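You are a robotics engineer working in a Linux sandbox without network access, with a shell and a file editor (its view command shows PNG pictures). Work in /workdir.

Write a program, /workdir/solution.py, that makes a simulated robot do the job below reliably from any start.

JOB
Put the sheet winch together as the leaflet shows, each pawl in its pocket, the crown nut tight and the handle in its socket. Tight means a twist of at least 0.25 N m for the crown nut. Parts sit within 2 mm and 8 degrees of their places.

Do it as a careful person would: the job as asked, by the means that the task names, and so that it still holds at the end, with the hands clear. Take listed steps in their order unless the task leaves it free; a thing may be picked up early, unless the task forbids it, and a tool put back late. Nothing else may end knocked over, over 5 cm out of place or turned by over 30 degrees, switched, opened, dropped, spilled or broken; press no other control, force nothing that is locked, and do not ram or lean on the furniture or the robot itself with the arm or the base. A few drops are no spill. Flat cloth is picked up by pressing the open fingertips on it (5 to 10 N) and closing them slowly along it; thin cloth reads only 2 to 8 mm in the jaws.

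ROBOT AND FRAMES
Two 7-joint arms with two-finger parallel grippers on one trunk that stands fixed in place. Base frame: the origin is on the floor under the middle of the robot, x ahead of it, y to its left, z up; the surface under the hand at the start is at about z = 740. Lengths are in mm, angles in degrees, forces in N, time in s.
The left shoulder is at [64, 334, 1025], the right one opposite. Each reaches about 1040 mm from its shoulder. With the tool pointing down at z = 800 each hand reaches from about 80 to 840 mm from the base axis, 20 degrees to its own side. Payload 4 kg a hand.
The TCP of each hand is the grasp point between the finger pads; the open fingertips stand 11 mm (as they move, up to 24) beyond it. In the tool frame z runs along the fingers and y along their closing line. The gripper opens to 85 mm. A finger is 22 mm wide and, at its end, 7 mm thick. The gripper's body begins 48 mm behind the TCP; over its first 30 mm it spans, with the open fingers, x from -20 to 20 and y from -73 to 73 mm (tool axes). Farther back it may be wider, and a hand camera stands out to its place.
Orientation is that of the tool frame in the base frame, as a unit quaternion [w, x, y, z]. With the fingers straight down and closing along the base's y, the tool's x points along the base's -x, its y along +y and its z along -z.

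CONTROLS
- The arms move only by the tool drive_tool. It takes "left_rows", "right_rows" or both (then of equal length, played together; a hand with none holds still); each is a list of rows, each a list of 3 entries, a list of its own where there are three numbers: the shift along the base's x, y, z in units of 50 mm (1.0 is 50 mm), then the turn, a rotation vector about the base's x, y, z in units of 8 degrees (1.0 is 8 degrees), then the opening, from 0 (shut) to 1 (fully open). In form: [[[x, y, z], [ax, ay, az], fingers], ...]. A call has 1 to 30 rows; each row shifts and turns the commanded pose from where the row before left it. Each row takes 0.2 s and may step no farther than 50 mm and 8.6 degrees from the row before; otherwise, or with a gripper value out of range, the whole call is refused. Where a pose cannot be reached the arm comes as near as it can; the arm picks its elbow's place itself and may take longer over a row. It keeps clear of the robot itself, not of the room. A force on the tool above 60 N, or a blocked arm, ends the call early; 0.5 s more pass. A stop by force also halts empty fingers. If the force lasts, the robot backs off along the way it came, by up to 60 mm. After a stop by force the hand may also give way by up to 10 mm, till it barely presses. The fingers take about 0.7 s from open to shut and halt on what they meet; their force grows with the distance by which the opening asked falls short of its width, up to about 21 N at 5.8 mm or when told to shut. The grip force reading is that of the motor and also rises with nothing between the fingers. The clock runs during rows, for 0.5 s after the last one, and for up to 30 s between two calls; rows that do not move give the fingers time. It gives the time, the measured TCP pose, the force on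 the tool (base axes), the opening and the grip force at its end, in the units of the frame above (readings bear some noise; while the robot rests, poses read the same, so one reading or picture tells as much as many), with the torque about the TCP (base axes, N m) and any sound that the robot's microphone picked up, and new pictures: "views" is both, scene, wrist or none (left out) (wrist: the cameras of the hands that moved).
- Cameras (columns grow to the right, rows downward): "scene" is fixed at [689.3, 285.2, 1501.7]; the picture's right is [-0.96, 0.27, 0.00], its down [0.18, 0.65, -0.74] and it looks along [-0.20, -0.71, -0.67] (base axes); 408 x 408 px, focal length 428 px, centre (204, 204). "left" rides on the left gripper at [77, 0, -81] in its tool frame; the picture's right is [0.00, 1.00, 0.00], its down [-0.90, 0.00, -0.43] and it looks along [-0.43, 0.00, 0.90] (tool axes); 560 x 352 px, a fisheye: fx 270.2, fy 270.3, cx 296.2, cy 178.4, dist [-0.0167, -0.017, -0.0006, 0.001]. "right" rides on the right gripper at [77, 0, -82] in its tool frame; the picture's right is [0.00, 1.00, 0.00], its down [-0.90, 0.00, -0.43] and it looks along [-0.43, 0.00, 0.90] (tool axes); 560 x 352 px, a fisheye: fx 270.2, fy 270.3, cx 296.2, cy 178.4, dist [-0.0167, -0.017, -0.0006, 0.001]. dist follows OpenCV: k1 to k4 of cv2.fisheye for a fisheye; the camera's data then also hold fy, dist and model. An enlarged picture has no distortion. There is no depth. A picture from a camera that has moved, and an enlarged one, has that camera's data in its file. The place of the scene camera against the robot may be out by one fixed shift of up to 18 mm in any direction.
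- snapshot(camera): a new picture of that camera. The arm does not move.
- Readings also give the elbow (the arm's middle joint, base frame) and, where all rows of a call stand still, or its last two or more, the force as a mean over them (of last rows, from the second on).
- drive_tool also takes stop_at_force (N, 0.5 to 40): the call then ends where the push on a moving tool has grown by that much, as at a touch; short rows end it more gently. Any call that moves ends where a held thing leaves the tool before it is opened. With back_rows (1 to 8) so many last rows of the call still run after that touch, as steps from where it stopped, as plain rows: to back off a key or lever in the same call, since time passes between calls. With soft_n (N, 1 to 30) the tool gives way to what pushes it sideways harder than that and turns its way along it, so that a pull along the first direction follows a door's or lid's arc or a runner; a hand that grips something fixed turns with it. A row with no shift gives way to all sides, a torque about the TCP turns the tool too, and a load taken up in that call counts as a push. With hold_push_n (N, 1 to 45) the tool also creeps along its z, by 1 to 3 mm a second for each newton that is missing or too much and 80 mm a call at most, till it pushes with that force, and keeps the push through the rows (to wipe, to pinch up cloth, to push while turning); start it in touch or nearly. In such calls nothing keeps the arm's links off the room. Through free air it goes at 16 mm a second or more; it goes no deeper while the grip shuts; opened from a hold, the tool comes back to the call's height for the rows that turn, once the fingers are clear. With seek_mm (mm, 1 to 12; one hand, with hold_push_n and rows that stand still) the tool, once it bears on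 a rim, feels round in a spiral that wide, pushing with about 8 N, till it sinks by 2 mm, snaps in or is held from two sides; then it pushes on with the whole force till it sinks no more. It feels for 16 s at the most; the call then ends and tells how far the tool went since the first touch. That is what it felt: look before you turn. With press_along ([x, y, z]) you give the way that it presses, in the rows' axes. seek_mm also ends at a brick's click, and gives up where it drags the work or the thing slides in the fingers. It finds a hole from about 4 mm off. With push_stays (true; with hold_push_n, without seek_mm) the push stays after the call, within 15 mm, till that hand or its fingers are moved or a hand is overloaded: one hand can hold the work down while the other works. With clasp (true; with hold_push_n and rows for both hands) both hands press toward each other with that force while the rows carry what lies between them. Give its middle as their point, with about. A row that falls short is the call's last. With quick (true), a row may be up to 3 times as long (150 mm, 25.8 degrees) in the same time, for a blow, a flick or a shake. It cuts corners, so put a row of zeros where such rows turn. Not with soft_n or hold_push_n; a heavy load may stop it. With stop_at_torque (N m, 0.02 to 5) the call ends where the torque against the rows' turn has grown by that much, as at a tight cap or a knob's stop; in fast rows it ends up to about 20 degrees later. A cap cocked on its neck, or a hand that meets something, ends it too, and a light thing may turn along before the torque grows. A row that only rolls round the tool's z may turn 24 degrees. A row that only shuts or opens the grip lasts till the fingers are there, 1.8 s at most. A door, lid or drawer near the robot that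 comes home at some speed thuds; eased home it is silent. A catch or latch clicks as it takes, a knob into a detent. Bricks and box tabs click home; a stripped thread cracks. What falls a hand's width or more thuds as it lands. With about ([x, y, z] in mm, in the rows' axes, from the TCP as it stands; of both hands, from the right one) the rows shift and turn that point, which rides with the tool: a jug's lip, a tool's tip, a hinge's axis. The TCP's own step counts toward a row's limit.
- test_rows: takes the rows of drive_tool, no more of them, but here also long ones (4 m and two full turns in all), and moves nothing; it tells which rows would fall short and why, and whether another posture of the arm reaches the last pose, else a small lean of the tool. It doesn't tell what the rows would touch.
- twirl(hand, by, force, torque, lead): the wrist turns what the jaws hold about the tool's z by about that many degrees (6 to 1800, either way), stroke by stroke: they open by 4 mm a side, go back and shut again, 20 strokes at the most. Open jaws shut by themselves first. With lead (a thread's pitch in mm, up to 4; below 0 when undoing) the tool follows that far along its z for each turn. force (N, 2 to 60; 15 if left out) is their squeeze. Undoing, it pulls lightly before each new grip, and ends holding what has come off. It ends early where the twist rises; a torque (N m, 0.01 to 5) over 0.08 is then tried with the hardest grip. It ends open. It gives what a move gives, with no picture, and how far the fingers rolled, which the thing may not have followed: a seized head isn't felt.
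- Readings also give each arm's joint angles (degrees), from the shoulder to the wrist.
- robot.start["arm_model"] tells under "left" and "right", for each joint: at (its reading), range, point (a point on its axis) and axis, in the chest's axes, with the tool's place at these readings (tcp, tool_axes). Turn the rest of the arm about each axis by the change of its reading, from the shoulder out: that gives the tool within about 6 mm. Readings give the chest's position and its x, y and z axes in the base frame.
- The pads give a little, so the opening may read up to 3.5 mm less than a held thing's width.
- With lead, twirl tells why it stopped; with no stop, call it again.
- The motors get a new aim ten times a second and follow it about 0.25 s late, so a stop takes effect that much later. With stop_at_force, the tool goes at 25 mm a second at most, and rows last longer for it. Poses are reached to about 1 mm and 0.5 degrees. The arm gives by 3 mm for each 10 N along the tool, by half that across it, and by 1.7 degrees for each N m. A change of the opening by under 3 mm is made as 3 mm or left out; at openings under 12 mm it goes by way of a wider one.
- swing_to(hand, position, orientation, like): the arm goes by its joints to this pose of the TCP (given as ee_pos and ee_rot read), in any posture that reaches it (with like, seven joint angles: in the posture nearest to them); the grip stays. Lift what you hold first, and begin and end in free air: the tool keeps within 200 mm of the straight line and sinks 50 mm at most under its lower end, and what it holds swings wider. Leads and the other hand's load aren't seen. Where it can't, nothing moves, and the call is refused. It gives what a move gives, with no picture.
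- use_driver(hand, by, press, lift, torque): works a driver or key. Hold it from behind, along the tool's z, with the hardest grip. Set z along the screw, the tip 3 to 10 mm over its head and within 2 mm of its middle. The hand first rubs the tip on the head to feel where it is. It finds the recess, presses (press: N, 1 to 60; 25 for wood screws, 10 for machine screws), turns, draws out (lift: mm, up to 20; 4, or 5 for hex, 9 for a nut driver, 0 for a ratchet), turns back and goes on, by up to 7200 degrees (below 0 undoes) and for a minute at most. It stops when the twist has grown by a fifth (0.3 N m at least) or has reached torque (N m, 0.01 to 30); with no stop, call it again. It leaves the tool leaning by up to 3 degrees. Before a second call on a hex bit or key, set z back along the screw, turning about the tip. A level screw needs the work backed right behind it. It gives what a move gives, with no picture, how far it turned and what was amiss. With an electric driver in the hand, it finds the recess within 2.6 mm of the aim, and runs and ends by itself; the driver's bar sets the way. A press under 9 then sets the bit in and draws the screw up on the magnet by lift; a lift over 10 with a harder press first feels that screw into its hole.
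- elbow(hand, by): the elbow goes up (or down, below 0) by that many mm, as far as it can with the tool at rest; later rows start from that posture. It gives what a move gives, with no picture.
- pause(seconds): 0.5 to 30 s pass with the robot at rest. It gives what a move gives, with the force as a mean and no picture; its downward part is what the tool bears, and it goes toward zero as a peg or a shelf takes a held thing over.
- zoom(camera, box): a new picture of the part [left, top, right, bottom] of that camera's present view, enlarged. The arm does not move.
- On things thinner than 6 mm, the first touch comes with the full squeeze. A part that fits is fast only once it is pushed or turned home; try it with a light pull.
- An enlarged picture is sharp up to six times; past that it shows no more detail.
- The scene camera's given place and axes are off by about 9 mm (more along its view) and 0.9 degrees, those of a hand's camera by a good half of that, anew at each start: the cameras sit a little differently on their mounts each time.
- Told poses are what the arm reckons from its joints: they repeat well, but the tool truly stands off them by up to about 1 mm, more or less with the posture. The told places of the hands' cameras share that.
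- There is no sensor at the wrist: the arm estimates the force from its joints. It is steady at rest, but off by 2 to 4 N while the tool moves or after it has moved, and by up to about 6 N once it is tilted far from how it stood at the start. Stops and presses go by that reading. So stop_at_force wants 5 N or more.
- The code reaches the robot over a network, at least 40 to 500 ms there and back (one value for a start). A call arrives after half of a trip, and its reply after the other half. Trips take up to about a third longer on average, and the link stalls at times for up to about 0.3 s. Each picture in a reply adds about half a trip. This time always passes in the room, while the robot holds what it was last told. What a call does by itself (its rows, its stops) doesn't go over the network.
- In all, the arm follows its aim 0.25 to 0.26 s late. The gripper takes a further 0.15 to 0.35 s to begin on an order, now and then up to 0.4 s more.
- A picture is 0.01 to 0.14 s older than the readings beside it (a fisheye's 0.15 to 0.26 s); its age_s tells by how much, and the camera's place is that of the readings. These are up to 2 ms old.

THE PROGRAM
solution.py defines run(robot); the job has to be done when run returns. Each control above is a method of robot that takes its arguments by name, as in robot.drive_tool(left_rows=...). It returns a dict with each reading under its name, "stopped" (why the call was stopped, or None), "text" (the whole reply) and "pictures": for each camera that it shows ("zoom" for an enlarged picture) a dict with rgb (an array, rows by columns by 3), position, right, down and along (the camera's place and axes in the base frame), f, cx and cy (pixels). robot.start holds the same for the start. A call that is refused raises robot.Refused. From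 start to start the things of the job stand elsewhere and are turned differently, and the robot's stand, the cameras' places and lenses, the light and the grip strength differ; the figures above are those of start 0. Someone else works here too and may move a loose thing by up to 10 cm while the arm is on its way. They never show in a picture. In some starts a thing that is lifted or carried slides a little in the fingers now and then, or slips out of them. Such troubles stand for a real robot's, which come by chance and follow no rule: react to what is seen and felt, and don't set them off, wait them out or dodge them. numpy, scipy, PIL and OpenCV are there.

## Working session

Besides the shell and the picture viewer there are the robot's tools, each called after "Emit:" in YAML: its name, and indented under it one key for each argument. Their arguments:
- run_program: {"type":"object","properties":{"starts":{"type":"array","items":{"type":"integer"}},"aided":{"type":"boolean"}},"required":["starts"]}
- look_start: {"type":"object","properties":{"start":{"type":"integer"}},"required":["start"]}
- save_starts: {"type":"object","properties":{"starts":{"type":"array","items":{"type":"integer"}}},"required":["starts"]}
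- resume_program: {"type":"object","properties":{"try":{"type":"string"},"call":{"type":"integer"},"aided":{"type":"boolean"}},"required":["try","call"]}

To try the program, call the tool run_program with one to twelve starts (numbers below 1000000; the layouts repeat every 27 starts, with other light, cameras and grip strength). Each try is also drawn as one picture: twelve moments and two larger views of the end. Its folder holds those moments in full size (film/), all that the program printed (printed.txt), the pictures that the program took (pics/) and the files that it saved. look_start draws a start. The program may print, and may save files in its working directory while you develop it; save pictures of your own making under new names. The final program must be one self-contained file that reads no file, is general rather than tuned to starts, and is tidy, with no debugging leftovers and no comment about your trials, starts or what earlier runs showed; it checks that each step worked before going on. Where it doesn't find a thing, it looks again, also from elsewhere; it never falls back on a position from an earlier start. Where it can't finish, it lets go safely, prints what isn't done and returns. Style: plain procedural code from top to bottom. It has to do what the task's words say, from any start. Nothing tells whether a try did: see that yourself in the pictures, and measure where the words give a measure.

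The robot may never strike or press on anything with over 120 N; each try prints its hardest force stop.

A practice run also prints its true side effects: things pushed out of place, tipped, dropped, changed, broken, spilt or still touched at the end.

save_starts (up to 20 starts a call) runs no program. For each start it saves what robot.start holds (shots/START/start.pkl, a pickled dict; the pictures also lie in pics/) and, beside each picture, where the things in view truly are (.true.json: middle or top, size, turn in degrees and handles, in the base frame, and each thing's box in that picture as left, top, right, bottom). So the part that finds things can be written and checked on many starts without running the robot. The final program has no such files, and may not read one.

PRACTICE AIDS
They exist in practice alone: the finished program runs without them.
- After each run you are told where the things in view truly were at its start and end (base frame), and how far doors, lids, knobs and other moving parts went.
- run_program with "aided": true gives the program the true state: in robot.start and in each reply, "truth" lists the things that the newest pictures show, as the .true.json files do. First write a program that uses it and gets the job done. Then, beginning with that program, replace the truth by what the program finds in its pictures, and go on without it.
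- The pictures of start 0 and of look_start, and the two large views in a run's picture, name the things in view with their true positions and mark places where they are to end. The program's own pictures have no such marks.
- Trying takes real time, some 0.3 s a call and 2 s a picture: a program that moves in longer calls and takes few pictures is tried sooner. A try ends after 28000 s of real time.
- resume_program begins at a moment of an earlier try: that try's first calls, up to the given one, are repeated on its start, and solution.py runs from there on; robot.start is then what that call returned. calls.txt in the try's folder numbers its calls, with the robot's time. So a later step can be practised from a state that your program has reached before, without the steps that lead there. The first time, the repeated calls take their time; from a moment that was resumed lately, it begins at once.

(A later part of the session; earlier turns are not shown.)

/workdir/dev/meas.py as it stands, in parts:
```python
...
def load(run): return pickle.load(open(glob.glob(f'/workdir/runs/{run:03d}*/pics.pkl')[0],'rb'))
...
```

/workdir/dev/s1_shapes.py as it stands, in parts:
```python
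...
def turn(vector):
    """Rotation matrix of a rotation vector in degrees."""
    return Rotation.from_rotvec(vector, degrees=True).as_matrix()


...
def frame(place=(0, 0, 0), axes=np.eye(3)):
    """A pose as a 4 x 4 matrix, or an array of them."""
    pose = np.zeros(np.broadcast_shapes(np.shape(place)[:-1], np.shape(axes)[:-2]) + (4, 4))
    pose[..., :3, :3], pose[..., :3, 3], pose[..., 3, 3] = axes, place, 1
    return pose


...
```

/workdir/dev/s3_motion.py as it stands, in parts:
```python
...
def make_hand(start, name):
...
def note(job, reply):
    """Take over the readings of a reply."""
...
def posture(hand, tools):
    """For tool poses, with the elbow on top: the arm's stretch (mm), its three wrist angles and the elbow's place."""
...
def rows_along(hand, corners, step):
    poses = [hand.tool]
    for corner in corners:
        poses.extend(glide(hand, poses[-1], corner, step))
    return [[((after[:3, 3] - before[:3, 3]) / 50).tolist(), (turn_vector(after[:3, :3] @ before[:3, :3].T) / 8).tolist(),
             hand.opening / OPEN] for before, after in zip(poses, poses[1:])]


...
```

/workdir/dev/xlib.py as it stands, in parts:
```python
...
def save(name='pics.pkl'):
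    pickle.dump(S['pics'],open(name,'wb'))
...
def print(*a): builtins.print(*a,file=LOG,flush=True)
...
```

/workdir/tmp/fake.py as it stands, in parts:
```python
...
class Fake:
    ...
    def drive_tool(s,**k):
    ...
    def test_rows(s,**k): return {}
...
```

```bash
cd /workdir; cat dev/s1_shapes.py
```

```text
import itertools
from functools import lru_cache
from types import SimpleNamespace

import cv2
import numpy as np
from numpy.lib.stride_tricks import sliding_window_view
from scipy.sparse import csr_matrix
from scipy.spatial import ConvexHull, cKDTree
from scipy.spatial.transform import Rotation

X, Y, Z = np.eye(3)


# ---------------------------------------------------------------- poses

def unit(v):
    return v / np.maximum(np.linalg.norm(v, axis=-1, keepdims=True), 1e-12)


def turn(vector):
    """Rotation matrix of a rotation vector in degrees."""
    return Rotation.from_rotvec(vector, degrees=True).as_matrix()


def turn_vector(matrix):
    return Rotation.from_matrix(matrix).as_rotvec(degrees=True)


def turn_between(a, b):
    """Rotation vector of the shortest turn from direction a to direction b."""
    axis = np.cross(a, b)
    return unit(axis) * np.degrees(np.arctan2(np.linalg.norm(axis), np.dot(a, b)))


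def angle_between(a, b):
    return np.degrees(np.arccos(np.clip(np.sum(unit(a) * unit(b), axis=-1), -1, 1)))


def bearing(v):
    return np.degrees(np.arctan2(v[..., 1], v[..., 0]))


def wrap(angle):
    return (angle + 180) % 360 - 180


def frame(place=(0, 0, 0), axes=np.eye(3)):
    """A pose as a 4 x 4 matrix, or an array of them."""
    pose = np.zeros(np.broadcast_shapes(np.shape(place)[:-1], np.shape(axes)[:-2]) + (4, 4))
    pose[..., :3, :3], pose[..., :3, 3], pose[..., 3, 3] = axes, place, 1
    return pose


def spun(vector):
    return frame(axes=turn(vector))


def inverse(pose):
    return frame(-pose[:3, :3].T @ pose[:3, 3], pose[:3, :3].T)


def moved(pose, points):
    return np.asarray(points, float) @ pose[:3, :3].T + pose[:3, 3]


def swept(poses, points):
    """The points at each of an array of poses."""
    return points @ np.swapaxes(poses[..., :3, :3], -1, -2) + poses[..., None, :3, 3]


def size(v):
    return np.linalg.norm(v, axis=-1)


def times(amounts, direction):
    return np.multiply.outer(np.asarray(amounts, float), direction)


# ---------------------------------------------------------------- shapes
# A solid is a stack of closed rings of vertices; a shape is a list of solids.

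def circle(radius, flat=None, corners=48):
    """A circle, cut off at y = -flat if that is given."""
    angle = np.arange(corners) * 2 * np.pi / corners
    outline = radius * np.c_[np.cos(angle), np.sin(angle)]
    if flat:
        cut = np.flatnonzero(outline[:, 1] < -flat + 0.04 * radius)
        half = np.sqrt(radius ** 2 - flat ** 2)
        outline[cut] = np.c_[np.linspace(-half, half, len(cut)), np.full(len(cut), -flat)]
    return outline


def rectangle(x0, x1, y0, y1):
    return np.array([[x0, y0], [x1, y0], [x1, y1], [x0, y1]], float)


def inset(outline, by):
    along = unit(np.roll(outline, -1, 0) - outline)
    inward = np.c_[-along[:, 1], along[:, 0]]
    both = inward + np.roll(inward, 1, 0)
    return outline + by * both / np.sum(both * inward, 1, keepdims=True)


def stack(*levels):
    return np.array([np.c_[outline, np.full(len(outline), z)] for outline, z in levels])


def lathe(*profile):
    return stack(*[(circle(radius), z) for radius, z in profile])


def prism(outline, z0, z1, chamfer=0):
    middle = 0 * outline + outline.mean(0)
    if not chamfer:
        return stack((middle, z0), (outline, z0), (outline, z1), (middle, z1))
    inner = inset(outline, chamfer)
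    return stack((middle, z0), (inner, z0), (outline, z0 + chamfer), (outline, z1 - chamfer), (inner, z1), (middle, z1))


def block(x0, x1, y0, y1, z0, z1, chamfer=0):
    return prism(rectangle(x0, x1, y0, y1), z0, z1, chamfer)


def tube(bore, outside, height, lead_in, chamfer):
    mouth, face = inset(bore, -lead_in), inset(outside, chamfer)
    return stack((mouth, 0), (face, 0), (outside, chamfer), (outside, height - chamfer), (face, height),
                 (mouth, height), (bore, height - lead_in), (bore, lead_in), (mouth, 0))


def make_shape(*solids, spacing=2.5):
    """Triangles of the solids, and points along their edges with the normals of the faces on either side."""
    vertices, triangles, edges, sides = [], [], [], []
    for rings in solids:
        index = sum(map(len, vertices)) + np.arange(rings[..., 0].size).reshape(rings.shape[:2])
        after, ahead = np.roll(index, -1, 1), np.roll(rings, -1, 1)
        normal = unit(np.cross(ahead[1:] - rings[:-1], rings[1:] - ahead[:-1]))
        first = 0 if np.allclose(rings[0], rings[-1]) else 1
        vertices.append(rings.reshape(-1, 3))
        triangles += [np.stack([index[:-1], after[:-1], after[1:]], -1), np.stack([index[:-1], after[1:], index[1:]], -1)]
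        edges += [np.stack([index[first:-1], after[first:-1]], -1), np.stack([index[:-1], index[1:]], -1)]
        sides += [np.stack([np.roll(normal, 1, 0), normal], -2)[first:], np.stack([np.roll(normal, 1, 1), normal], -2)]
    vertices = np.concatenate(vertices)
    triangles = vertices[np.concatenate([t.reshape(-1, 3) for t in triangles])]
    edges = np.concatenate([e.reshape(-1, 2) for e in edges])
    sides = np.concatenate([s.reshape(-1, 2, 3) for s in sides])
    facing = np.cross(triangles[:, 1] - triangles[:, 0], triangles[:, 2] - triangles[:, 0])
    real = np.linalg.norm(facing, axis=1) > 1e-6
    span = vertices[edges[:, 1]] - vertices[edges[:, 0]]
    length = np.linalg.norm(span, axis=1)
    count = np.ceil(length / spacing - 1e-6).astype(int)
    edge = np.repeat(np.arange(len(edges)), count)
    share = (np.arange(len(edge)) - (np.cumsum(count) - count)[edge] + 0.5) / count[edge]
    return dict(vertices=vertices, triangles=triangles[real], facing=unit(facing[real]),
                points=vertices[edges[edge, 0]] + share[:, None] * span[edge], along=unit(span[edge]),
                sides=sides[edge], length=length[edge] / count[edge],
                crease=np.sum(sides[edge, 0] * sides[edge, 1], 1) < 0.88,
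                middle=(vertices.min(0) + vertices.max(0)) / 2, radius=np.linalg.norm(np.ptp(vertices, axis=0)) / 2,
                ends=edges[edge], share=share)


def surface(shape, spacing):
    """Points all over the shape, about that far apart."""
    corners = shape["triangles"]
    area = size(np.cross(corners[:, 1] - corners[:, 0], corners[:, 2] - corners[:, 0])) / 2
    corners = np.repeat(corners, np.ceil(5 * area / spacing ** 2).astype(int), 0)
    shares = np.random.default_rng(0).dirichlet(np.ones(3), len(corners))
    points = np.r_[shape["vertices"], shape["points"][shape["crease"]], np.einsum("ni,nij->nj", shares, corners)]
    return points[np.unique(np.floor(points / spacing) @ [1, 2 ** 12, 2 ** 24], return_index=True)[1]]


def hidden_by(shape, eye, points):
    """Which points lie behind the shape as seen from the eye, all in the shape's frame."""
    corners = shape["triangles"] - eye
    corners = corners[np.sum(corners[:, 0] * shape["facing"], 1) < -1e-3]
    planes = np.cross(np.roll(corners, -1, 1), np.roll(corners, -2, 1))
    planes /= np.sum(planes[:, :1] * corners[:, :1], 2, keepdims=True)
    rays = points - eye
    a, b, c = planes.transpose(1, 0, 2).astype(np.float32) @ (rays - 0.5 * unit(rays)).T.astype(np.float32)
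    return ((a >= 0) & (b >= 0) & (c >= 0) & (a + b + c > 1)).any(0)


def visible_edges(shape, eye):
    """Indices of the edge points that show from the eye: creases and outlines."""
    front = np.einsum("nij,nj->ni", shape["sides"], eye - shape["points"]) > 0
    index = np.flatnonzero((front[:, 0] != front[:, 1]) | (shape["crease"] & front[:, 0]))
    return index[~hidden_by(shape, eye, shape["points"][index] + 0.02 * shape["sides"][index].sum(1))]


def teardrop(radius, tip, tip_half):
    """The outline of a pawl or its pocket: round at -y, tapering to a blunt tip at +y."""
    points = np.r_[circle(radius, corners=24) - [0, 5], [[tip_half, tip], [-tip_half, tip]]]
    return points[ConvexHull(points).vertices]


def ring(bore, outside, height, chamfer=0.7):
    return make_shape(tube(circle(bore), circle(outside), height, chamfer, chamfer))


def jaw(bore, hub, height):
    return make_shape(lathe((bore, 0), (37.2, 0), (38, 0.8), (38, 4), (37, 5), (hub, 5), (hub, height - 1),
                            (hub - 1, height), (bore, height), (bore, 0)))


def winch_base():
    """Origin on the bench under the post; x leads away from the bench's front, the post's flat faces -y."""
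    neck, pocket = circle(13.05, flat=10.25), teardrop(6.6, 12.6, 3.1) + [33.5, 0]
    solids = [block(-75, 75, -75, 75, -2, 20, 2),
              lathe((52, 20), (52, 26.8), (50.9, 27.9), (50.2, 27.9), (50.2, 32.4), (49.6, 33), (21, 33), (21, 40.4),
                    (20.4, 41), (15, 41), (15, 124.5), (14, 125.5), (0, 125.5)),
              stack((neck, 125.5), (neck, 145), (inset(neck, 1), 146), (circle(8.4), 146), (circle(7.4), 145),
                    (circle(7.4), 125.5))]
    for quarter in range(4):
        place = spun((45 + 90 * quarter) * Z)
        solids.append(moved(place, stack((inset(pocket, -2), 33.3), (inset(pocket, -0.6), 33.02), (pocket, 32.75), (pocket, 28))))
        solids.append(moved(place, prism(circle(3.8, corners=16) + [86.3, 0], 19, 20.3)))
    return make_shape(*solids)


def feeder_arm():
    outline = circle(23)
    outline[21:28] = [[-21.17, 9], [-35, 9], [-47, 9], [-47, 0], [-47, -9], [-35, -9], [-21.17, -9]]
    leg = rectangle(-47, -41, -9, 9)
    return make_shape(tube(circle(13.35, flat=10.55), outline, 9, 0.7, 0.7), prism(leg, -26, 1.4, 0.7)[:4])


def winch_handle():
    half_round = circle(1, corners=28)[7:22]
    return make_shape(prism(np.r_[14 * half_round, [150, 0] - 11 * half_round], 0, 11, 1),
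                      prism(circle(6, corners=8), -16, 1, 0.8),
                      lathe((10.7, 11), (13.4, 40), (13.4, 70), (10, 80), (0, 80)) + [150, 0, 0])


def crown_nut():
    flutes = circle(1, corners=72) * np.tile([22.3, 21.7, 21.2, 21.7], 18)[:, None]
    return make_shape(tube(circle(13.35, corners=72), flutes, 11, 0.6, 0.6))


def winch_drum():
    return make_shape(lathe((20.95, 10), (45, 10), (45, 0), (49, 0), (49, 11), (31, 24), (29, 29.5), (29, 56), (28, 57),
                            (20.95, 57), (20.95, 10)))


def roller_bearing():
    return make_shape(lathe((16.6, 0), (19.9, 0), (20.5, 0.7), (20.5, 21.3), (19.9, 22), (16.6, 22), (16.1, 21.4),
                            (16.1, 0.6), (16.6, 0)))


def winch_spindle():
    return make_shape(lathe((0, 0), (6.2, 0), (7, 0.8), (7, 75), (9.3, 75), (10, 75.7), (10, 96.2), (9.2, 97), (6.95, 97),
                            (6.15, 96.2), (6.15, 80), (0, 80)))


def racks():
    """The two wooden racks that are screwed down beside the base, in the base's frame."""
    return make_shape(block(80, 140, 138, 400, 0, 7), block(91, 121, 160, 200, 7, 36), block(81, 139, 266, 284, 7, 17),
                      block(81, 139, 351, 369, 7, 17), block(100, 140, -400, -130, 0, 7),
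                      block(100, 140, -168, -132, 7, 39), block(100, 140, -238, -202, 7, 27),
                      block(100, 140, -380, -360, 7, 27))


def slab(half, *corners):
    """A convex outline in y and z, drawn out along x."""
    corners = np.array(corners, float)
    return prism(corners[ConvexHull(corners).vertices], -half, half)[..., [2, 0, 1]]


def leaflet_stand():
    return make_shape(moved(spun(-90 * Z), slab(200, (0, 0), (145, 275), (290, 0))), spacing=5)


def finger_reach(width):
    """How far the fingertips stand beyond the TCP at an opening."""
    return np.sqrt(57.5 ** 2 - (width / 2 - 5.7) ** 2) - 33


@lru_cache(maxsize=None)
def gripper(width):
    """The hand at an opening: its shape, and points on it with the room that each needs around it."""
    side, tip = width / 2, finger_reach(width)
    pad = [block(-11, 11, side, side + 8, tip - 37.5, tip), block(-7.5, 7.5, side + 8, side + 14, tip - 37.5, tip - 6)]
    links = [slab(14, (side + 1, tip - 37.5), (side + 16, tip - 32), (side + 31, tip - 47), (side + 31, tip - 58),
                  (side / 2 + 5, tip - 58)),
             slab(19.5, (side / 2 + 5, tip - 58), (side + 31, tip - 58), (68, -65), (68, -92), (7, -84))]
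    pads, links = ([moved(spun(way * Z), solid) for solid in finger for way in (0, 180)] for finger in (pad, links))
    front = links + [block(-14, 14, -42, 42, -100, -50)]
    body = [prism(circle(38, corners=12), -150, -95), block(-55, -30, -16, 16, -121, -84),
            block(60, 99, -15, 15, -118, -82), block(30, 60, -15, 15, -125, -98)]
    wrist = [block(35, 80, -46, 46, -172, -138), prism(circle(48, corners=12), -250, -150),
             prism(circle(62, corners=12), -360, -250)]
    skins = [surface(make_shape(*solids), spacing) for solids, spacing in ((pads, 2.5), (front + body, 6), (wrist, 14))]
    return dict(shape=make_shape(*pads, *front), points=np.concatenate(skins),
                room=np.repeat([0, 3, 11], list(map(len, skins))),
                coarse=surface(make_shape(*pads, *front, *body, *wrist), 12))
```

```bash
cd /workdir; cat dev/s2_edges.py dev/s3_motion.py dev/c1.py
```

```text
# ---------------------------------------------------------------- edges in pictures

def camera_pose(picture):
    axes = np.c_[picture["right"], picture["down"], picture["along"]]
    return frame(picture["position"], Rotation.from_matrix(axes).as_matrix())


def make_view(pictures):
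    """One view out of enlarged pictures taken from one place. Its energy is the structure tensor (xx, xy, yy),
    scaled so that the grain is about 1, and zero where no picture reaches."""
    f = float(np.median([picture["f"] for picture in pictures]))
    spans = np.array([([[0, 0], p["rgb"].shape[1::-1]] - np.array([p["cx"], p["cy"]])) * f / p["f"] for p in pictures])
    corner = spans[:, 0].min(0)
    width, height = np.round(spans[:, 1].max(0) - corner).astype(int)
    rgb, seen = np.zeros((height, width, 3), np.uint8), np.zeros((height, width), np.uint8)
    for picture, span in zip(pictures, spans):
        scale = f / picture["f"]
        warp = np.c_[scale * np.eye(2), span[0] - corner + (scale - 1) / 2]
        inside = cv2.warpAffine(np.ones(picture["rgb"].shape[:2], np.uint8), warp, (width, height), flags=cv2.INTER_NEAREST)
        warped = cv2.warpAffine(np.ascontiguousarray(picture["rgb"], np.uint8), warp, (width, height),
                                flags=cv2.INTER_CUBIC, borderMode=cv2.BORDER_REPLICATE)
        rgb[inside > 0], seen = warped[inside > 0], seen | inside
    seen = cv2.erode(seen, np.ones((9, 9), np.uint8), borderValue=0)
    smooth = cv2.GaussianBlur(np.sqrt(rgb.astype(np.float32) + 20), (0, 0), 1.0)
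    gx, gy = cv2.Scharr(smooth, -1, 1, 0), cv2.Scharr(smooth, -1, 0, 1)
    energy = np.dstack([(gx * gx).sum(2), (gx * gy).sum(2), (gy * gy).sum(2)]) * seen[..., None]
    grain = max(float(np.percentile((energy[..., 0] + energy[..., 2])[seen > 0][::7], 35)), 0.3)
    return dict(pose=camera_pose(pictures[-1]), f=f, centre=-corner - 0.5, rgb=rgb, seen=seen, energy=energy / grain)


def project(view, points):
    local = moved(inverse(view["pose"]), points)
    return local[..., :2] / np.maximum(local[..., 2:], 1) * view["f"] + view["centre"]


def pick_pixels(image, pixels):
    column, row = np.moveaxis(np.clip(np.round(pixels), 0, np.array(image.shape[1::-1]) - 1).astype(int), -1, 0)
    return image[row, column]


def sample(image, pixels):
    pixels = pixels.astype(np.float32)
    return cv2.remap(image, pixels[..., 0], pixels[..., 1], cv2.INTER_LINEAR, borderMode=cv2.BORDER_REPLICATE)


def match_edges(view, points, along, reach):
    """For model edge points: their normals in the picture, the way to the best edge there (px) and its strength."""
    pixels = project(view, points)
    normal = unit(project(view, points + 0.1 * along) - pixels)[:, ::-1] * [1, -1]
    steps = np.arange(-int(1.6 * reach + 2), int(1.6 * reach + 2) + 1)
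    energy = sample(view["energy"], pixels[:, None] + steps[:, None] * normal[:, None])
    nx, ny = normal[:, :1], normal[:, 1:]
    across = np.maximum(energy[..., 0] * nx * nx + 2 * energy[..., 1] * nx * ny + energy[..., 2] * ny * ny, 0)
    askew = np.sqrt(np.maximum(energy[..., 0] + energy[..., 2] - across, 0))[:, 1:-1]
    across = np.sqrt(across)
    before, here, after = across[:, :-2], across[:, 1:-1], across[:, 2:]
    offset = steps[1:-1] + 0.5 * (after - before) / np.maximum(2 * here - before - after, 1e-6)
    strength = np.maximum(here - 2 * askew - 1.2, 0) * ((here >= before) & (here > after))
    strength = strength / (strength + 2)
    best = np.arange(len(points)), np.argmax(strength * np.exp(-np.minimum((offset / reach) ** 2, 30)), 1)
    return normal, np.where(strength[best] > 0, offset[best], 0), strength[best]


# ---------------------------------------------------------------- moving the arms

class Trouble(Exception):
    """A step did not go as it should."""


OPEN = 85.2
CAMERA = frame([76.9, 0, -81.5], turn(-25.49 * Y) @ turn(90 * Z))


def make_hand(start, name):
    model = start["arm_model"][name]
    shoulder, elbow, wrist = np.array(model["point"])[[1, 3, 5]]
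    return SimpleNamespace(name=name, shoulder=np.r_[model["point"][0][:2], shoulder[2]] + start["chest position"],
                           links=(size(elbow - shoulder), size(wrist - elbow), size(model["tcp"] - wrist)),
                           roll_sign=-np.sign(np.dot(model["axis"][6], model["tool_axes"][2])),
                           camera=CAMERA, offset=np.zeros(3), reading_offset=np.zeros(3), load=None,
                           opening=min(start[name + "_gripper_width"], OPEN))


def note(job, reply):
    """Take over the readings of a reply."""
    for hand in job.hands:
        axes = Rotation.from_quat(np.roll(reply[hand.name + "_ee_rot"], -1)).as_matrix()
        hand.reading = np.array(reply[hand.name + "_ee_pos"])
        hand.tool = frame(hand.reading + hand.reading_offset + hand.offset, axes)
        hand.width = reply[hand.name + "_gripper_width"]
        hand.roll = hand.roll_sign * reply[hand.name + "_joint angles"][6]
        hand.elbow = np.array(reply[hand.name + "_elbow"])
    return reply


def posture(hand, tools):
    """For tool poses, with the elbow on top: the arm's stretch (mm), its three wrist angles and the elbow's place."""
    upper, fore, last = hand.links
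    x, y, z, place = np.moveaxis(tools[..., :3, :], -1, 0)
    wrist = place - last * z - hand.shoulder
    stretch, out = size(wrist), unit(wrist)
    side = unit(np.cross(Z, out))
    ahead = np.clip((stretch ** 2 + fore ** 2 - upper ** 2) / (2 * stretch * fore), -1, 1)[..., None]
    forearm = ahead * out - np.sqrt(1 - ahead ** 2) * np.cross(out, side)
    twist = np.degrees(np.arctan2(np.sum(z * side, -1), np.sum(z * np.cross(side, forearm), -1)))
    roll = np.degrees(np.arctan2(np.sum(forearm * y, -1), np.sum(forearm * x, -1)))
    return stretch, twist, angle_between(forearm, z), roll, hand.shoulder + wrist - fore * forearm


def spare(hand, tools):
    """How far tool poses stay from each limit of the arm: 1 is ample, 0 the least to plan with, -0.5 the stop."""
    stretch, twist, bend, roll, _ = posture(hand, tools)
    return np.array([(hand.links[0] + hand.links[1] - 8 - stretch) / 15, (stretch - 275) / 30, (110 - abs(twist)) / 30,
                     (bend - 15) / 12, (114 - bend) / 6, (158 - abs(roll)) / 30])


def strain(hand, tools):
    """How awkward tool poses are: about 0 at ease, 1 near a limit, infinite beyond."""
    left = spare(hand, tools)
    return np.where(left.min(0) > 0, np.exp(-np.maximum(left, 0)).sum(0), np.inf)


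def obstacles(job, *left_out):
    things = [thing for thing in job.things if thing.pose is not None and not any(thing is other for other in left_out)]
    points = [moved(thing.pose, thing.kind.skin) for thing in things]
    return cKDTree(np.concatenate(points + [np.zeros((1, 3))]), balanced_tree=False)


def glide(hand, start, goal, step=45.0):
    """Poses on the straight way to the goal; the tool rolls the way round that its last joint allows."""
    lean = turn_between(start[:3, 2], goal[:3, 2])
    short = bearing((turn(lean) @ start[:3, :3]).T @ goal[:3, 0])
    for roll in (short, short - np.copysign(360, short)):
        count = int(max(size(goal[:3, 3] - start[:3, 3]), np.hypot(size(lean), roll) * 5.5) / step) + 1
        share = np.linspace(0, 1, count + 1)
        poses = frame(start[:3, 3] + times(share, goal[:3, 3] - start[:3, 3]),
                      turn(times(share, lean)) @ start[:3, :3] @ turn(times(share * roll, Z)))
        rolls = posture(hand, poses)[3]
        if abs(np.unwrap(np.r_[hand.roll if start is hand.tool else 0, rolls], period=360)[-1]) < 180:
            break
    return poses[1:]


def route(job, hand, start, goal, points, tree):
    """Corners of a way between two tool poses on which the points (tool frame) stay clear of everything, or None."""
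    def room(poses):
        cloud = swept(poses, points)
        return np.minimum(tree.query(cloud, distance_upper_bound=23)[0].min(-1), cloud[..., 2].min(-1) - job.table)

    def free(first, last, least):
        poses = glide(hand, first, last, 14)
        need = np.minimum(least + 0.1 * size(poses[:, :3, 3] - first[:3, 3]), 22)
        return ((spare(hand, poses) > limit).all()
                and all((room(poses[k::5]) >= need[k::5]).all() for k in range(min(5, len(poses)))))

    def ways_out(end):
        aside = np.r_[[[0, 0]], circle(70, corners=6), circle(160, corners=6)]
        poses = frame([[x, y, z] for z in (0, 40, 90, 150, 220) for x, y in aside]) @ end
        least = max(min(room(end), 22) - 2.5, 0)
        return [pose for pose in poses[(spare(hand, poses) > limit + 0.1).all(0)] if room(pose) >= 22], least

    limit = np.minimum(spare(hand, start), 0)[:, None] - 0.2
    (outs, least_out), (ins, least_in) = ways_out(start), ways_out(goal)
    out_free = lru_cache(None)(lambda i: free(start, outs[i], least_out))
    in_free = lru_cache(None)(lambda j: free(goal, ins[j], least_in))
    pairs = sorted(itertools.product(range(len(outs)), range(len(ins))), key=lambda pair: (
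        size(np.diff(np.array([start, outs[pair[0]], ins[pair[1]], goal])[:, :3, 3], axis=0)) @ [1.2, 1, 1.2]))
    for i, j in pairs:
        if out_free(i) and in_free(j) and free(outs[i], ins[j], 22):
            corners = [start, outs[i], ins[j], goal]
            return [pose for before, pose in zip(corners, corners[1:]) if not np.allclose(before, pose)] or [goal]
    return None


def rows_along(hand, corners, step):
    poses = [hand.tool]
    for corner in corners:
        poses.extend(glide(hand, poses[-1], corner, step))
    return [[((after[:3, 3] - before[:3, 3]) / 50).tolist(), (turn_vector(after[:3, :3] @ before[:3, :3].T) / 8).tolist(),
             hand.opening / OPEN] for before, after in zip(poses, poses[1:])]


def drive(job, hand, corners, step=45.0, rest=0, **options):
    """Move through the corners; tells why the arm stopped early, if it did."""
    rows = rows_along(hand, corners, step) + [[[0, 0, 0], [0, 0, 0], hand.opening / OPEN]] * rest
    for first in range(0, len(rows), 30):
        reply = note(job, job.robot.drive_tool(**{hand.name + "_rows": rows[first:first + 30]}, **options))
        if reply["stopped"]:
            return reply["stopped"]
    return None


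def travel(job, hand, goal):
    """Bring the tool to a pose round all that is known to be in the way, and let it come to rest."""
    points = np.r_[gripper(round(max(hand.width, hand.opening)))["coarse"]]
    corners = route(job, hand, hand.tool, goal, points, obstacles(job))
    if corners is None:
        raise Trouble("no free way for the %s hand" % hand.name)
    stopped = drive(job, hand, corners, rest=3)
    if stopped or size(hand.tool[:3, 3] - goal[:3, 3]) > 6:
        raise Trouble("the %s hand did not arrive: %s" % (hand.name, stopped))


def park(job, hand):
    way = turn(np.sign(hand.shoulder[1]) * 60 * Z)
    goal = frame(hand.shoulder + way @ [400, 0, 75], way @ turn(180 * X))
    if size(hand.tool[:3, 3] - goal[:3, 3]) > 20:
        travel(job, hand, goal)


# ---------------------------------------------------------------- taking pictures

def lens_pixels(hand, points):
    """Where points show in the hand's fisheye picture."""
    lens, local = hand.lens, moved(inverse(hand.tool @ hand.camera), points)
    angle = np.minimum(np.arctan2(size(local[..., :2]), local[..., 2]), 1.4)[..., None]
    angle = angle * np.polyval([*lens["dist"][::-1], 1], angle ** 2)
    return unit(local[..., :2]) * angle * [lens["f"], lens["fy"]] + [lens["cx"], lens["cy"]]


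def zoom_box(hand, points):
    limit = np.array(hand.lens["rgb"].shape[1::-1])
    pixels = np.clip(lens_pixels(hand, points), 0, limit)
    half = int(np.clip(np.ptp(pixels, axis=0).max() / 2, 45, limit[1] / 2 - 1))
    middle = np.clip((pixels.min(0) + pixels.max(0)) / 2, half, limit - half).astype(int)
    return np.r_[middle - half, middle + half].tolist()


def ball(middle, radius):
    return middle + radius * unit(np.array([v for v in itertools.product((-1.0, 0, 1), repeat=3) if any(v)]))


def go_to_view(job, hand, target, distance, wish, heading=None):
    """Bring the hand's camera to look at a point, as nearly as possible from the wished direction."""
    grid = list(itertools.product(range(0, 360, 20), range(0, 61, 10), range(0, 360, 20)))
    axes = Rotation.from_euler("ZYZ", grid, degrees=True).as_matrix()
    tools = frame(target + distance * axes[:, :, 2], axes @ turn(170 * X)) @ inverse(hand.camera)
    cost = angle_between(axes[:, :, 2], wish) / 10 + 2 * strain(hand, tools) + abs(posture(hand, tools)[3]) / 100
    if heading is not None:
        cost += angle_between(tools[:, :3, 1], np.cross(heading, Z)) / 20
    tree, points = obstacles(job), gripper(round(OPEN))["coarse"]
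    for tool in tools[np.argsort(cost)[:np.isfinite(cost).sum()]]:
        if tree.query(moved(tool, points), distance_upper_bound=40)[0].min() > 35:
            return travel(job, hand, tool)
    raise Trouble("the %s hand cannot look there" % hand.name)


import pickle, time
def run(robot):
    log=open('log.txt','w'); pics=[]
    job=SimpleNamespace(robot=robot,things=[],table=740.,hands=[make_hand(robot.start,n) for n in ('left','right')])
    note(job,robot.start)
    for hand in job.hands: hand.lens=robot.start['pictures'][hand.name]
    def keep(r,tag,hand=None,key='zoom'):
        p=dict(r['pictures'][key]); p.update(tag=tag,cam=hand.name if hand else 'scene',truth=r.get('truth')); p['rgb']=cv2.imencode('.png',p['rgb'])[1]; pics.append(p)
        if hand: print(tag,hand.name,np.round(hand.tool[:3,3]),[np.round(v) for v in posture(hand,hand.tool)],hand.elbow,round(time.time()-t0),file=log,flush=True)
    t0=time.time()
    try:
        for hand in sorted(job.hands,key=lambda h:-abs(h.tool[1,3])): park(job,hand)
        keep(robot.snapshot(camera='scene'),'scene',key='scene')
        keep(robot.zoom(camera='scene',box=[102,102,306,306]),'scenez')
        T=[t for t in pics[0]['truth']+robot.start['truth'] if t['name']=='winch spindle'][0]
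        R=turn((T['yaw']+90)*Z); bench=frame(np.r_[T['centre'][:2],740]-R@[120,-150,0],R)
        print('bench',bench[:3,3],T['yaw']+90)
        for shape,pose,sp in ((winch_base(),bench,3),(racks(),bench,3),(leaflet_stand(),bench@frame([265,44,0]),8)):
            job.things.append(SimpleNamespace(kind=SimpleNamespace(skin=surface(shape,sp)),pose=pose))
        tiles=moved(bench,[[x,y,0] for y in (-390,-130,130,390) for x in (-60,180)])
        mid=moved(bench,[0,0,55])
        for hand in sorted(job.hands,key=lambda h:size(h.shoulder-mid)):
            toward=unit((hand.shoulder-mid)*[1,1,0])
            for k,a in enumerate((-90,0,90)):
                go_to_view(job,hand,mid,300,turn(a*Z)@toward*.8+Z)
                keep(robot.zoom(camera=hand.name,box=zoom_box(hand,ball(mid,105))),'base',hand)
                if k==1:
                    for sg in (-1,1): keep(robot.zoom(camera=hand.name,box=zoom_box(hand,ball(moved(hand.tool,[5,46*sg,-6]),30))),'fingers',hand)
            mine=[t for t in tiles if size(t-hand.shoulder)<=min(size(t-h.shoulder) for h in job.hands)]
            while mine:
                tile=mine.pop(int(np.argmin([size(t-hand.tool[:3,3]) for t in mine])))
                go_to_view(job,hand,tile,400,Z,bench[:3,0])
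                for left,top in itertools.product((-195,-65,65),(0,125)):
                    left+=int(hand.lens['cx']); keep(robot.zoom(camera=hand.name,box=[left,top,left+130,top+130]),'tile',hand)
            park(job,hand)
    finally:
        pickle.dump(dict(pics=pics,bench=bench),open('data.pkl','wb'))
```

```bash
cd /workdir; cat dev/meas.py tmp/fake.py tmp/truths.py; cat runs/015_start37/log.txt | cut -c1-200 | uniq -w 40 | tail -8; cat runs/015_start40/log.txt | cut -c1-200 | uniq -w 40| tail -5; tail -5 runs/015_start37/calls.txt | cut -c1-400
```

```text
import pickle,glob,sys
exec(open('/workdir/dev/s1_shapes.py').read()); exec(open('/workdir/dev/s2_edges.py').read())
from PIL import Image
np.set_printoptions(precision=2,suppress=True,linewidth=200)
def load(run): return pickle.load(open(glob.glob(f'/workdir/runs/{run:03d}*/pics.pkl')[0],'rb'))
def in_picture(v,u): return pick_pixels(v['seen'],u)>0
def mkview(p,x=np.zeros(6)):
    P=p if isinstance(p,list) else [p]; v=make_view(P); p=P[-1]
    v.update(told=v['pose'],pose=v['pose']@frame(x[:3],turn(x[3:])),tag=p['tag'],truth=p.get('truth'),cam=p['cam']); return v
def data(start,tags='base|fingers|tile|scenez'):
    D=pickle.load(open(sorted(glob.glob(f'/workdir/runs/*_start{start}/data.pkl'))[-1],'rb')); G=[]; T=[]
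    for p in D['pics']:
        for t in p['truth'] or []:
            if not any(t['name']==o['name'] and size(np.subtract(t['centre'],o['centre']))<4 for o in T): T.append(t)
        if p['tag'] not in tags.split('|'): continue
        p['rgb']=cv2.imdecode(p['rgb'],1)
        if G and G[-1][0]['tag']==p['tag'] and size(G[-1][0]['position']-p['position'])<3: G[-1].append(p)
        else: G.append([p])
    return [mkview(g) for g in G],D['bench'],T
def overlay(v,items,sc=1.5):
    im=cv2.resize(v['rgb'],None,fx=sc,fy=sc,interpolation=cv2.INTER_CUBIC)
    for shape,pose in items:
        i=visible_edges(shape,moved(inverse(pose),v['pose'][:3,3]))
        for u in (project(v,moved(pose,shape['points'][i]))+.5)*sc-.5:
            if abs(u).max()<5000: cv2.circle(im,tuple(int(a*16) for a in u),14,(0,255,255),-1,cv2.LINE_AA,4)
    return im
def sheet(ims,cols,out='/workdir/tmp/m.png'):
    H=max(i.shape[0] for i in ims);W=max(i.shape[1] for i in ims); o=np.zeros((H*((len(ims)+cols-1)//cols),W*cols,3),np.uint8)
    for k,i in enumerate(ims): o[k//cols*H:k//cols*H+i.shape[0],k%cols*W:k%cols*W+i.shape[1]]=i
    Image.fromarray(o).save(out)
def fit_dims(build,dims,free,pose,views,x,reaches,fit_cam=False,dof=(0,1,2,3,4,5),per_view=0.2,dim_sd=2.):
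    "joint fit of dims, pose, hand-eye, and per-viewpoint camera shifts"
    dims=dict(dims); x=np.array(x,float)
    keys=sorted(set(tuple(np.round(v['told'][:3,3]/5)) for v in views)); grp=[keys.index(tuple(np.round(v['told'][:3,3]/5))) for v in views]
    sh=np.zeros((len(keys),3))
    for reach in reaches:
        shape=make_shape(*build(dims)); dV=[]
        for k in free:
            d2=dict(dims); d2[k]+=1e-3; dV.append((np.concatenate([s.reshape(-1,3) for s in build(d2)])-shape['vertices'])/1e-3)
        n=12+len(free)+3*len(keys); A=[];b=[];W=[]
        for v,g in zip(views,grp):
            v['pose']=frame(sh[g])@v['told']@frame(x[:3],turn(x[3:]))
            i=visible_edges(shape,moved(inverse(pose),v['pose'][:3,3])); P=moved(pose,shape['points'][i]); ok=in_picture(v,project(v,P)); i=i[ok];P=P[ok]
            if not len(i): continue
            L=moved(inverse(v['pose']),P); s=v['f']/L[:,2]; r=max(reach*np.median(s),1.)
            nrm,off,st=match_edges(v,P,shape['along'][i]@pose[:3,:3].T,r)
            gl=np.c_[nrm,-np.sum(nrm*L[:,:2],1)/L[:,2]]; gw=gl@v['pose'][:3,:3].T
            J=np.zeros((len(i),n)); J[:,:3]=gw; J[:,3:6]=np.cross(P-pose[:3,3],gw)*np.pi/180
            J[:,6:9]=-gl; J[:,9:12]=-np.cross(L,gl)*np.pi/180
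            for k,d in enumerate(dV):
                f=shape['share'][i,None]; J[:,12+k]=np.sum((d[shape['ends'][i,0]]*(1-f)+d[shape['ends'][i,1]]*f)@pose[:3,:3].T*gw,1)
            J[:,12+len(free)+3*g:15+len(free)+3*g]=-gw
            A.append(J);b.append(off/s);W.append(st*np.minimum(shape['length'][i],2)/2/(1+(2*off/r)**2)/(r/np.median(s))**2)
        A=np.concatenate(A);b=np.concatenate(b);W=np.concatenate(W)
        pr=np.r_[[1e-3 if k in dof else 1e12 for k in range(6)],[1e-2 if fit_cam else 1e12]*6,[1/dim_sd**2]*len(free),[30/per_view**2]*sh.size]
        g=A.T@(W*b); g[-sh.size:]-=pr[-sh.size:]*sh.ravel()
        d=np.linalg.solve(A.T@(A*W[:,None])+np.diag(pr),g)
        pose=frame(pose[:3,3]+d[:3],turn(d[3:6])@pose[:3,:3]); x+=d[6:12]
        for k,e in zip(free,d[12:]): dims[k]+=e
        sh+=d[-sh.size:].reshape(-1,3)
    for v,g in zip(views,grp): v['pose']=frame(sh[g])@v['told']@frame(x[:3],turn(x[3:]))
    print('rms %.3f'%np.sqrt(np.sum(W*b*b)/W.sum()),'pose',pose[:3,3],turn_vector(pose[:3,:3]),'cam',x,'shift',abs(sh).max(0),{k:round(float(dims[k]),2) for k in free})
    return dims,pose,x
def tri(views,pix):
    A=np.zeros((3,3));b=np.zeros(3)
    for v,u in zip(views,pix):
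        d=unit(v['pose'][:3,:3]@np.r_[(np.array(u)-v['centre'])/v['f'],1]); M=np.eye(3)-np.outer(d,d); A+=M; b+=M@v['pose'][:3,3]
    return np.linalg.solve(A,b)
def plane(v,o,ex,ey,xr,yr,res=.1,grid=5):
    gx=np.arange(xr[0],xr[1],res);gy=np.arange(yr[1],yr[0],-res); a,b=np.meshgrid(gx,gy)
    im=sample(v['rgb'],project(v,np.array(o)+a[...,None]*ex+b[...,None]*ey)); g=im.copy()
    for t in range(-200,200,grid):
        cv2.line(g,(int(round((t-xr[0])/res)),0),(int(round((t-xr[0])/res)),9999),(0,255,255),1); cv2.line(g,(0,int(round((yr[1]-t)/res))),(9999,int(round((yr[1]-t)/res))),(0,255,255),1)
    im=cv2.addWeighted(im,.78,g,.22,0)
    for t in range(-200,200,2*grid):
        cv2.putText(im,str(t),(int((t-xr[0])/res)-8,12),0,.4,(255,255,0)); cv2.putText(im,str(t),(0,int((yr[1]-t)/res)+4),0,.4,(255,255,0))
    return im
def side(v,o,xr,yr,res=.1,grid=5):
    return plane(v,o,unit(np.cross(np.array(o)-v['pose'][:3,3],Z)),Z,xr,yr,res,grid)
def sift_calib(views):
    from scipy.optimize import least_squares
    sift=cv2.SIFT_create(contrastThreshold=.006); F=[]
    for v in views:
        F.append(sift.detectAndCompute(cv2.cvtColor(v['rgb'],cv2.COLOR_RGB2GRAY),None))
    M=[]
    for i,j in itertools.combinations(range(len(views)),2):
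        if np.linalg.norm(views[i]['told'][:3,3]-views[j]['told'][:3,3])<30: continue
        m=[a for a,b in cv2.BFMatcher().knnMatch(F[i][1],F[j][1],2) if a.distance<.7*b.distance]
        if len(m)>3: M.append((i,j,np.array([F[i][0][a.queryIdx].pt for a in m]),np.array([F[j][0][a.trainIdx].pt for a in m])))
    def res(x):
        o=[]
        for i,j,a,b in M:
            A,B=[views[k]['told']@frame(x[:3],turn(x[3:])) for k in (i,j)]
            da=np.c_[(a-views[i]['centre'])/views[i]['f'],np.ones(len(a))]@A[:3,:3].T; db=np.c_[(b-views[j]['centre'])/views[j]['f'],np.ones(len(a))]@B[:3,:3].T
            o.append(unit(np.cross(da,db))@(A[:3,3]-B[:3,3]))
        return np.r_[np.concatenate(o),x*.1]
    x=np.zeros(6)
    for s in (5,2,.7,.3): x=least_squares(res,x,loss='cauchy',f_scale=s).x
    r=res(x); print('sift',x,len(r),(abs(r)<.5).sum())
    return x
def views4(run):
    cal=pickle.load(open('/workdir/tmp/cal4.pkl','rb'))
    return {i:mkview(p,cal[p['cam']]) for i,p in enumerate(load(run)) if 'box' in p and p['cam']!='scene'}
def tagged(V,t): return [v for v in V.values() if v['tag']==t]
"kinematic stand-in for the robot, to shake out plain bugs"
import pickle,sys,os,time,numpy as np
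sys.path[:0]=['/workdir','/workdir/tmp']
import solution as S
from truths import truth
class Fake:
    Refused=RuntimeError
    def __init__(s,n):
        s.start=pickle.load(open(f'/workdir/shots/{n}/start.pkl','rb')); s.start['truth']=truth(n); s.r=dict(s.start); s.rows=0
    def drive_tool(s,**k):
        for h in('left','right'):
            for d,w,o in k.get(h+'_rows',[]):
                assert np.linalg.norm(d)<=1 and np.linalg.norm(w)<=1.07 and 0<=o<=1; s.rows+=1
                s.r[h+'_ee_pos']=np.array(s.r[h+'_ee_pos'])+np.array(d)*50
                s.r[h+'_ee_rot']=np.roll((S.Rotation.from_rotvec(np.array(w)*8,degrees=True)*S.Rotation.from_quat(np.roll(s.r[h+'_ee_rot'],-1))).as_quat(),1)
            if h+'_rows' in k:
                H=S.make_hand(s.start,h); T=S.frame(s.r[h+'_ee_pos'],S.Rotation.from_quat(np.roll(s.r[h+'_ee_rot'],-1)).as_matrix()); p=S.posture(H,T)
                s.r[h+'_joint angles']=[0]*6+[H.roll_sign*p[3]]; s.r[h+'_elbow']=p[4]
        s.r['stopped']=None; return s.r
    def zoom(s,camera,box=None): p=s.start['pictures'][camera]; return dict(pictures={'zoom':p,camera:p},truth=[])
    snapshot=zoom
    def test_rows(s,**k): return {}
os.chdir('/workdir/tmp')
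for n in map(int,sys.argv[1:]):
    t=time.time(); f=Fake(n); S.run(f); print(n,f.rows,'rows',len(open('log.txt').readlines()),round(time.time()-t,1),'s')
import json,glob,sys,numpy as np
def truth(s):
    out=[]
    for c in ['scene','right','left']:
        for t in json.load(open(f'/workdir/shots/{s}/pics/000_{c}.true.json'))['things']:
            if not any(t['name']==o['name'] and t.get('centre')==o.get('centre') for o in out): out.append(t)
    return out
if __name__=='__main__':
    from collections import defaultdict
    D=defaultdict(list)
    for s in range(29):
        for t in truth(s): D[t['name']].append((s,t))
    for n,l in D.items():
        print(n,len(l), set(tuple(t['size']) for s,t in l), set(k for s,t in l for k in t))
        if n in ('winch handle','feeder arm'):
            for s,t in l: print('   ',s,t['centre'],t['yaw'],t['tilt'],t['foot_top_z'])
        else:
            print('   ',sorted(set((t['tilt'],t['foot_top_z'][1]-t['foot_top_z'][0]) for s,t in l)))
base right [563.  39. 971.] [np.float64(632.0), np.float64(-33.0), np.float64(75.0), np.float64(13.0), array([ 244.,  -99., 1324.])] [ 1.510e+02 -1.100e+00  1.271e+03] 18
base right [573. -68. 985.] [np.float64(505.0), np.float64(-1.0), np.float64(37.0), np.float64(3.0), array([ 207., -254., 1412.])] [ 163.1 -134.  1383.1] 21
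fingers right [573. -68. 985.] [np.float64(505.0), np.float64(-1.0), np.float64(37.0), np.float64(3.0), array([ 207., -254., 1412.])] [ 163.1 -134.  1383.1] 22
base right [ 666. -140.  970.] [np.float64(662.0), np.float64(32.0), np.float64(83.0), np.float64(-11.0), array([ 380., -315., 1297.])] [ 384.9 -222.8 1269.9] 28
tile right [ 539. -169. 1041.] [np.float64(528.0), np.float64(-3.0), np.float64(59.0), np.float64(-12.0), array([ 174., -288., 1428.])] [ 149.8 -157.8 1397.9] 31
tile right [ 538. -411. 1041.] [np.float64(511.0), np.float64(-0.0), np.float64(57.0), np.float64(-0.0), array([ 161., -347., 1433.])] [ 205.1 -221.  1404.9] 40
tile right [ 778. -410. 1042.] [np.float64(711.0), np.float64(-1.0), np.float64(83.0), np.float64(-4.0), array([ 386., -363., 1289.])] [ 415.  -286.1 1247. ] 50
tile right [ 730. -187. 1026.] [np.float64(622.0), np.float64(1.0), np.float64(54.0), np.float64(-2.0), array([ 301., -280., 1366.])] [ 303.1 -124.  1301.1] 60
tile left [ 702.  470. 1041.] [np.float64(672.0), np.float64(11.0), np.float64(79.0), np.float64(44.0), array([ 337.,  366., 1340.])] [ 340.9  341.1 1338.1] 43
tile left [ 517.  653. 1041.] [np.float64(574.0), np.float64(5.0), np.float64(63.0), np.float64(19.0), array([ 206.,  424., 1408.])] [ 221.  402. 1407.] 51
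tile left [ 349.  484. 1041.] [np.float64(403.0), np.float64(9.0), np.float64(57.0), np.float64(33.0), array([  19.,  314., 1443.])] [  13.   329.  1442.8] 58
tile left [ 164.  667. 1041.] [np.float64(418.0), np.float64(-9.0), np.float64(57.0), np.float64(-33.0), array([  56.,  311., 1445.])] [   8.9  323.  1443.1] 67
tile left [ 334.  836. 1040.] [np.float64(585.0), np.float64(-4.0), np.float64(63.0), np.float64(-15.0), array([ 143.,  497., 1402.])] [ 246.   462.9 1377.9] 75
39 62.2 s zoom
40 62.9 s zoom
41 63.8 s zoom
42 64.5 s zoom
43 68.8 s drive_tool
```

View /workdir/start0/pics/000_scene.png

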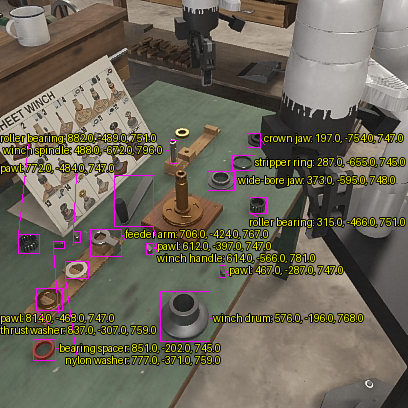

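```bash
cd /workdir; ls runs/015_start37 runs/015_start37/film runs/015_start40; cat runs/015_start37/printed.txt | tail; tail -4 runs/015_start40/calls.txt; python -c "
import pickle
s=pickle.load(open('shots/0/start.pkl','rb'))
print(s['arm_model']['right'])
print(s.keys())
"
```

```text
runs/015_start37:
calls.txt
data.pkl
film
film.png
log.txt
pics
printed.txt
solution.py

runs/015_start37/film:
00_0s.png
01_7s.png
02_16s.png
03_18s.png
04_24s.png
05_29s.png
06_37s.png
07_45s.png
08_53s.png
09_60s.png
10_69s.png
11_69s.png

runs/015_start40:
calls.txt
data.pkl
film
film.png
log.txt
pics
printed.txt
solution.py
  File "solution.py", line 562, in run
    park(job,hand)
    ~~~~^^^^^^^^^^
  File "solution.py", line 483, in park
    travel(job, hand, goal)
    ~~~~~~^^^^^^^^^^^^^^^^^
  File "solution.py", line 476, in travel
    raise Trouble("the %s hand did not arrive: %s" % (hand.name, stopped))
<run_path>.Trouble: the right hand did not arrive: None
68 48.4 s zoom
69 48.5 s zoom
70 50.9 s drive_tool
71 56.6 s drive_tool
{'at': [-19.14, 21.37, 27.58, 78.28, -9.79, 82.72, -133.67], 'range': [[-175.0, 175.0], [-126.0, 126.0], [-175.0, 175.0], [2.0, 145.0], [-175.0, 175.0], [-117.0, 117.0], [-175.0, 175.0]], 'point': [[60.0, -330.0, -128.4], [58.2, -335.1, 0.0], [128.6, -366.2, 195.9], [205.5, -386.9, 390.8], [352.6, -532.0, 363.2], [425.3, -607.9, 349.7], [425.4, -607.8, 182.3]], 'axis': [[0.0, 0.0, 1.0], [0.3278, 0.9447, 0.0], [-0.3443, 0.1194, -0.9312], [0.6979, 0.696, -0.1687], [-0.6849, 0.7175, 0.127], [0.7234, 0.6905, -0.0001], [0.0002, -0.0001, 1.0]], 'slides': [False, False, False, False, False, False, False], 'tcp': [425.4, -607.8, 40.2], 'tool_axes': [[-1.0, 0.0, 0.0002], [0.0, 1.0, 0.0001], [-0.0002, 0.0001, -1.0]]}
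dict_keys(['stopped', 'text', 't', 'left_ee_pos', 'left_ee_rot', 'left_wrist_force', 'left_moment', 'left_gripper_width', 'left_grip_force', 'left_joint angles', 'left_elbow', 'right_ee_pos', 'right_ee_rot', 'right_wrist_force', 'right_moment', 'right_gripper_width', 'right_grip_force', 'right_joint angles', 'right_elbow', 'chest position', 'chest axes', 'pictures', 'arm_model'])
```

```bash
cd /workdir; python -c "
from PIL import Image
ims=[Image.open(p) for p in ['runs/015_start37/film/09_60s.png','runs/015_start37/film/11_69s.png']]
import glob
ims+=[Image.open(p) for p in sorted(glob.glob('runs/015_start40/film/*'))[-3::2]]
print([i.size for i in ims])
W,H=ims[0].size
o=Image.new('RGB',(W*2,H*2))
for k,i in enumerate(ims): o.paste(i,(k%2*W,k//2*H))
o.save('tmp/m.png')
"
```

```text
[(640, 400), (640, 400), (640, 400), (640, 400)]
```

View /workdir/tmp/m.png

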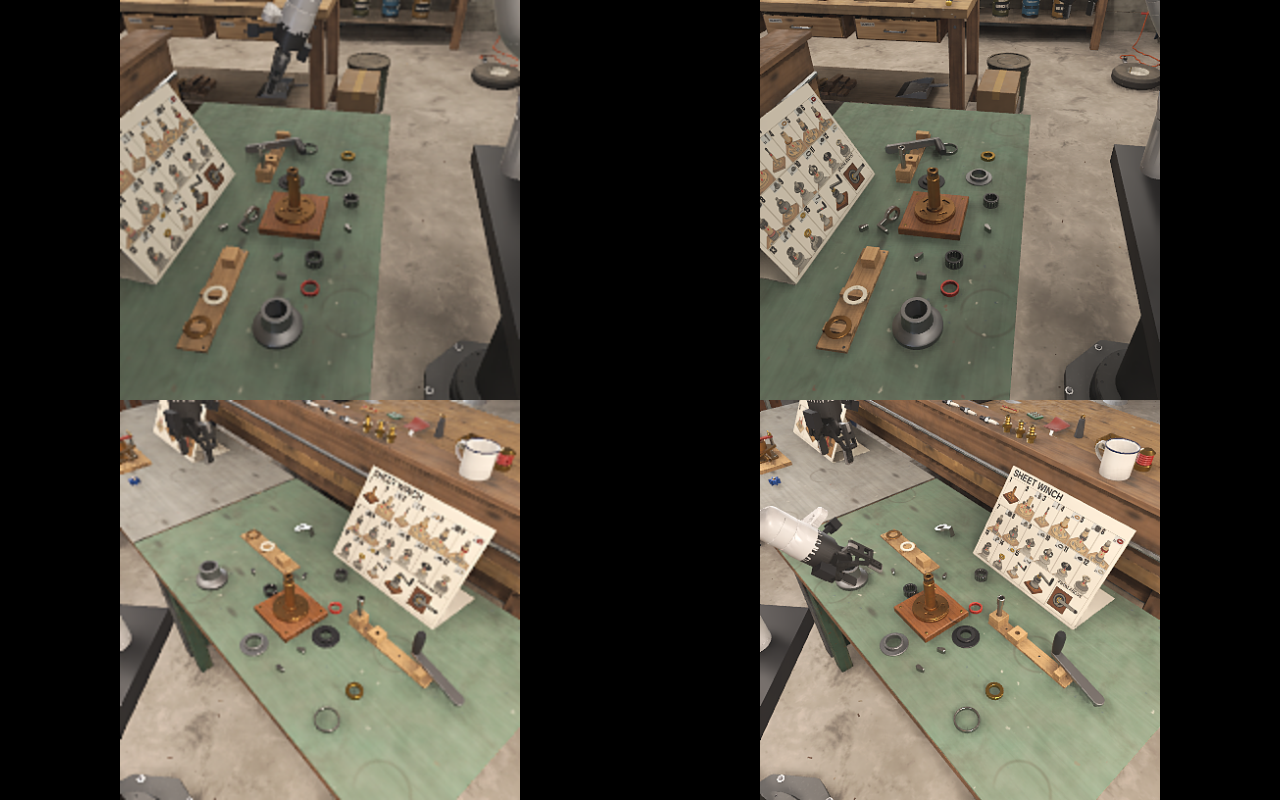

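```bash
cd /workdir; cp solution.py tmp/collector.py; cat > dev/e9.py <<'E'

def run(robot):
    job=SimpleNamespace(robot=robot,things=[],table=740.,hands=[make_hand(robot.start,n) for n in ('left','right')])
    note(job,robot.start); hand=job.hands[1]
    print(robot.start['right_joint angles'],hand.elbow)
    way = turn(np.sign(hand.shoulder[1]) * 60 * Z)
    goal = frame(hand.shoulder + way @ [400, 0, 75], way @ turn(180 * X))
    rows=rows_along(hand,[goal],45)
    r=robot.test_rows(right_rows=rows); print(r.keys(), r['text'])
    r=note(job,robot.drive_tool(right_rows=rows)); print(r['text'])
    print(hand.tool[:3,3]-goal[:3,3],posture(hand,hand.tool))
    r=note(job,robot.elbow(hand='right',by=100)); print(r['text'][:300],r['right_joint angles'],hand.elbow)
    r=note(job,robot.drive_tool(right_rows=rows_along(hand,[goal],45))); print(r['text'][:300],r['right_joint angles'],hand.elbow)
    print(hand.tool[:3,3]-goal[:3,3],posture(hand,hand.tool))
E
cat dev/s1_shapes.py dev/s2_edges.py dev/s3_motion.py dev/e9.py > solution.py
```

```text
(no output)
```

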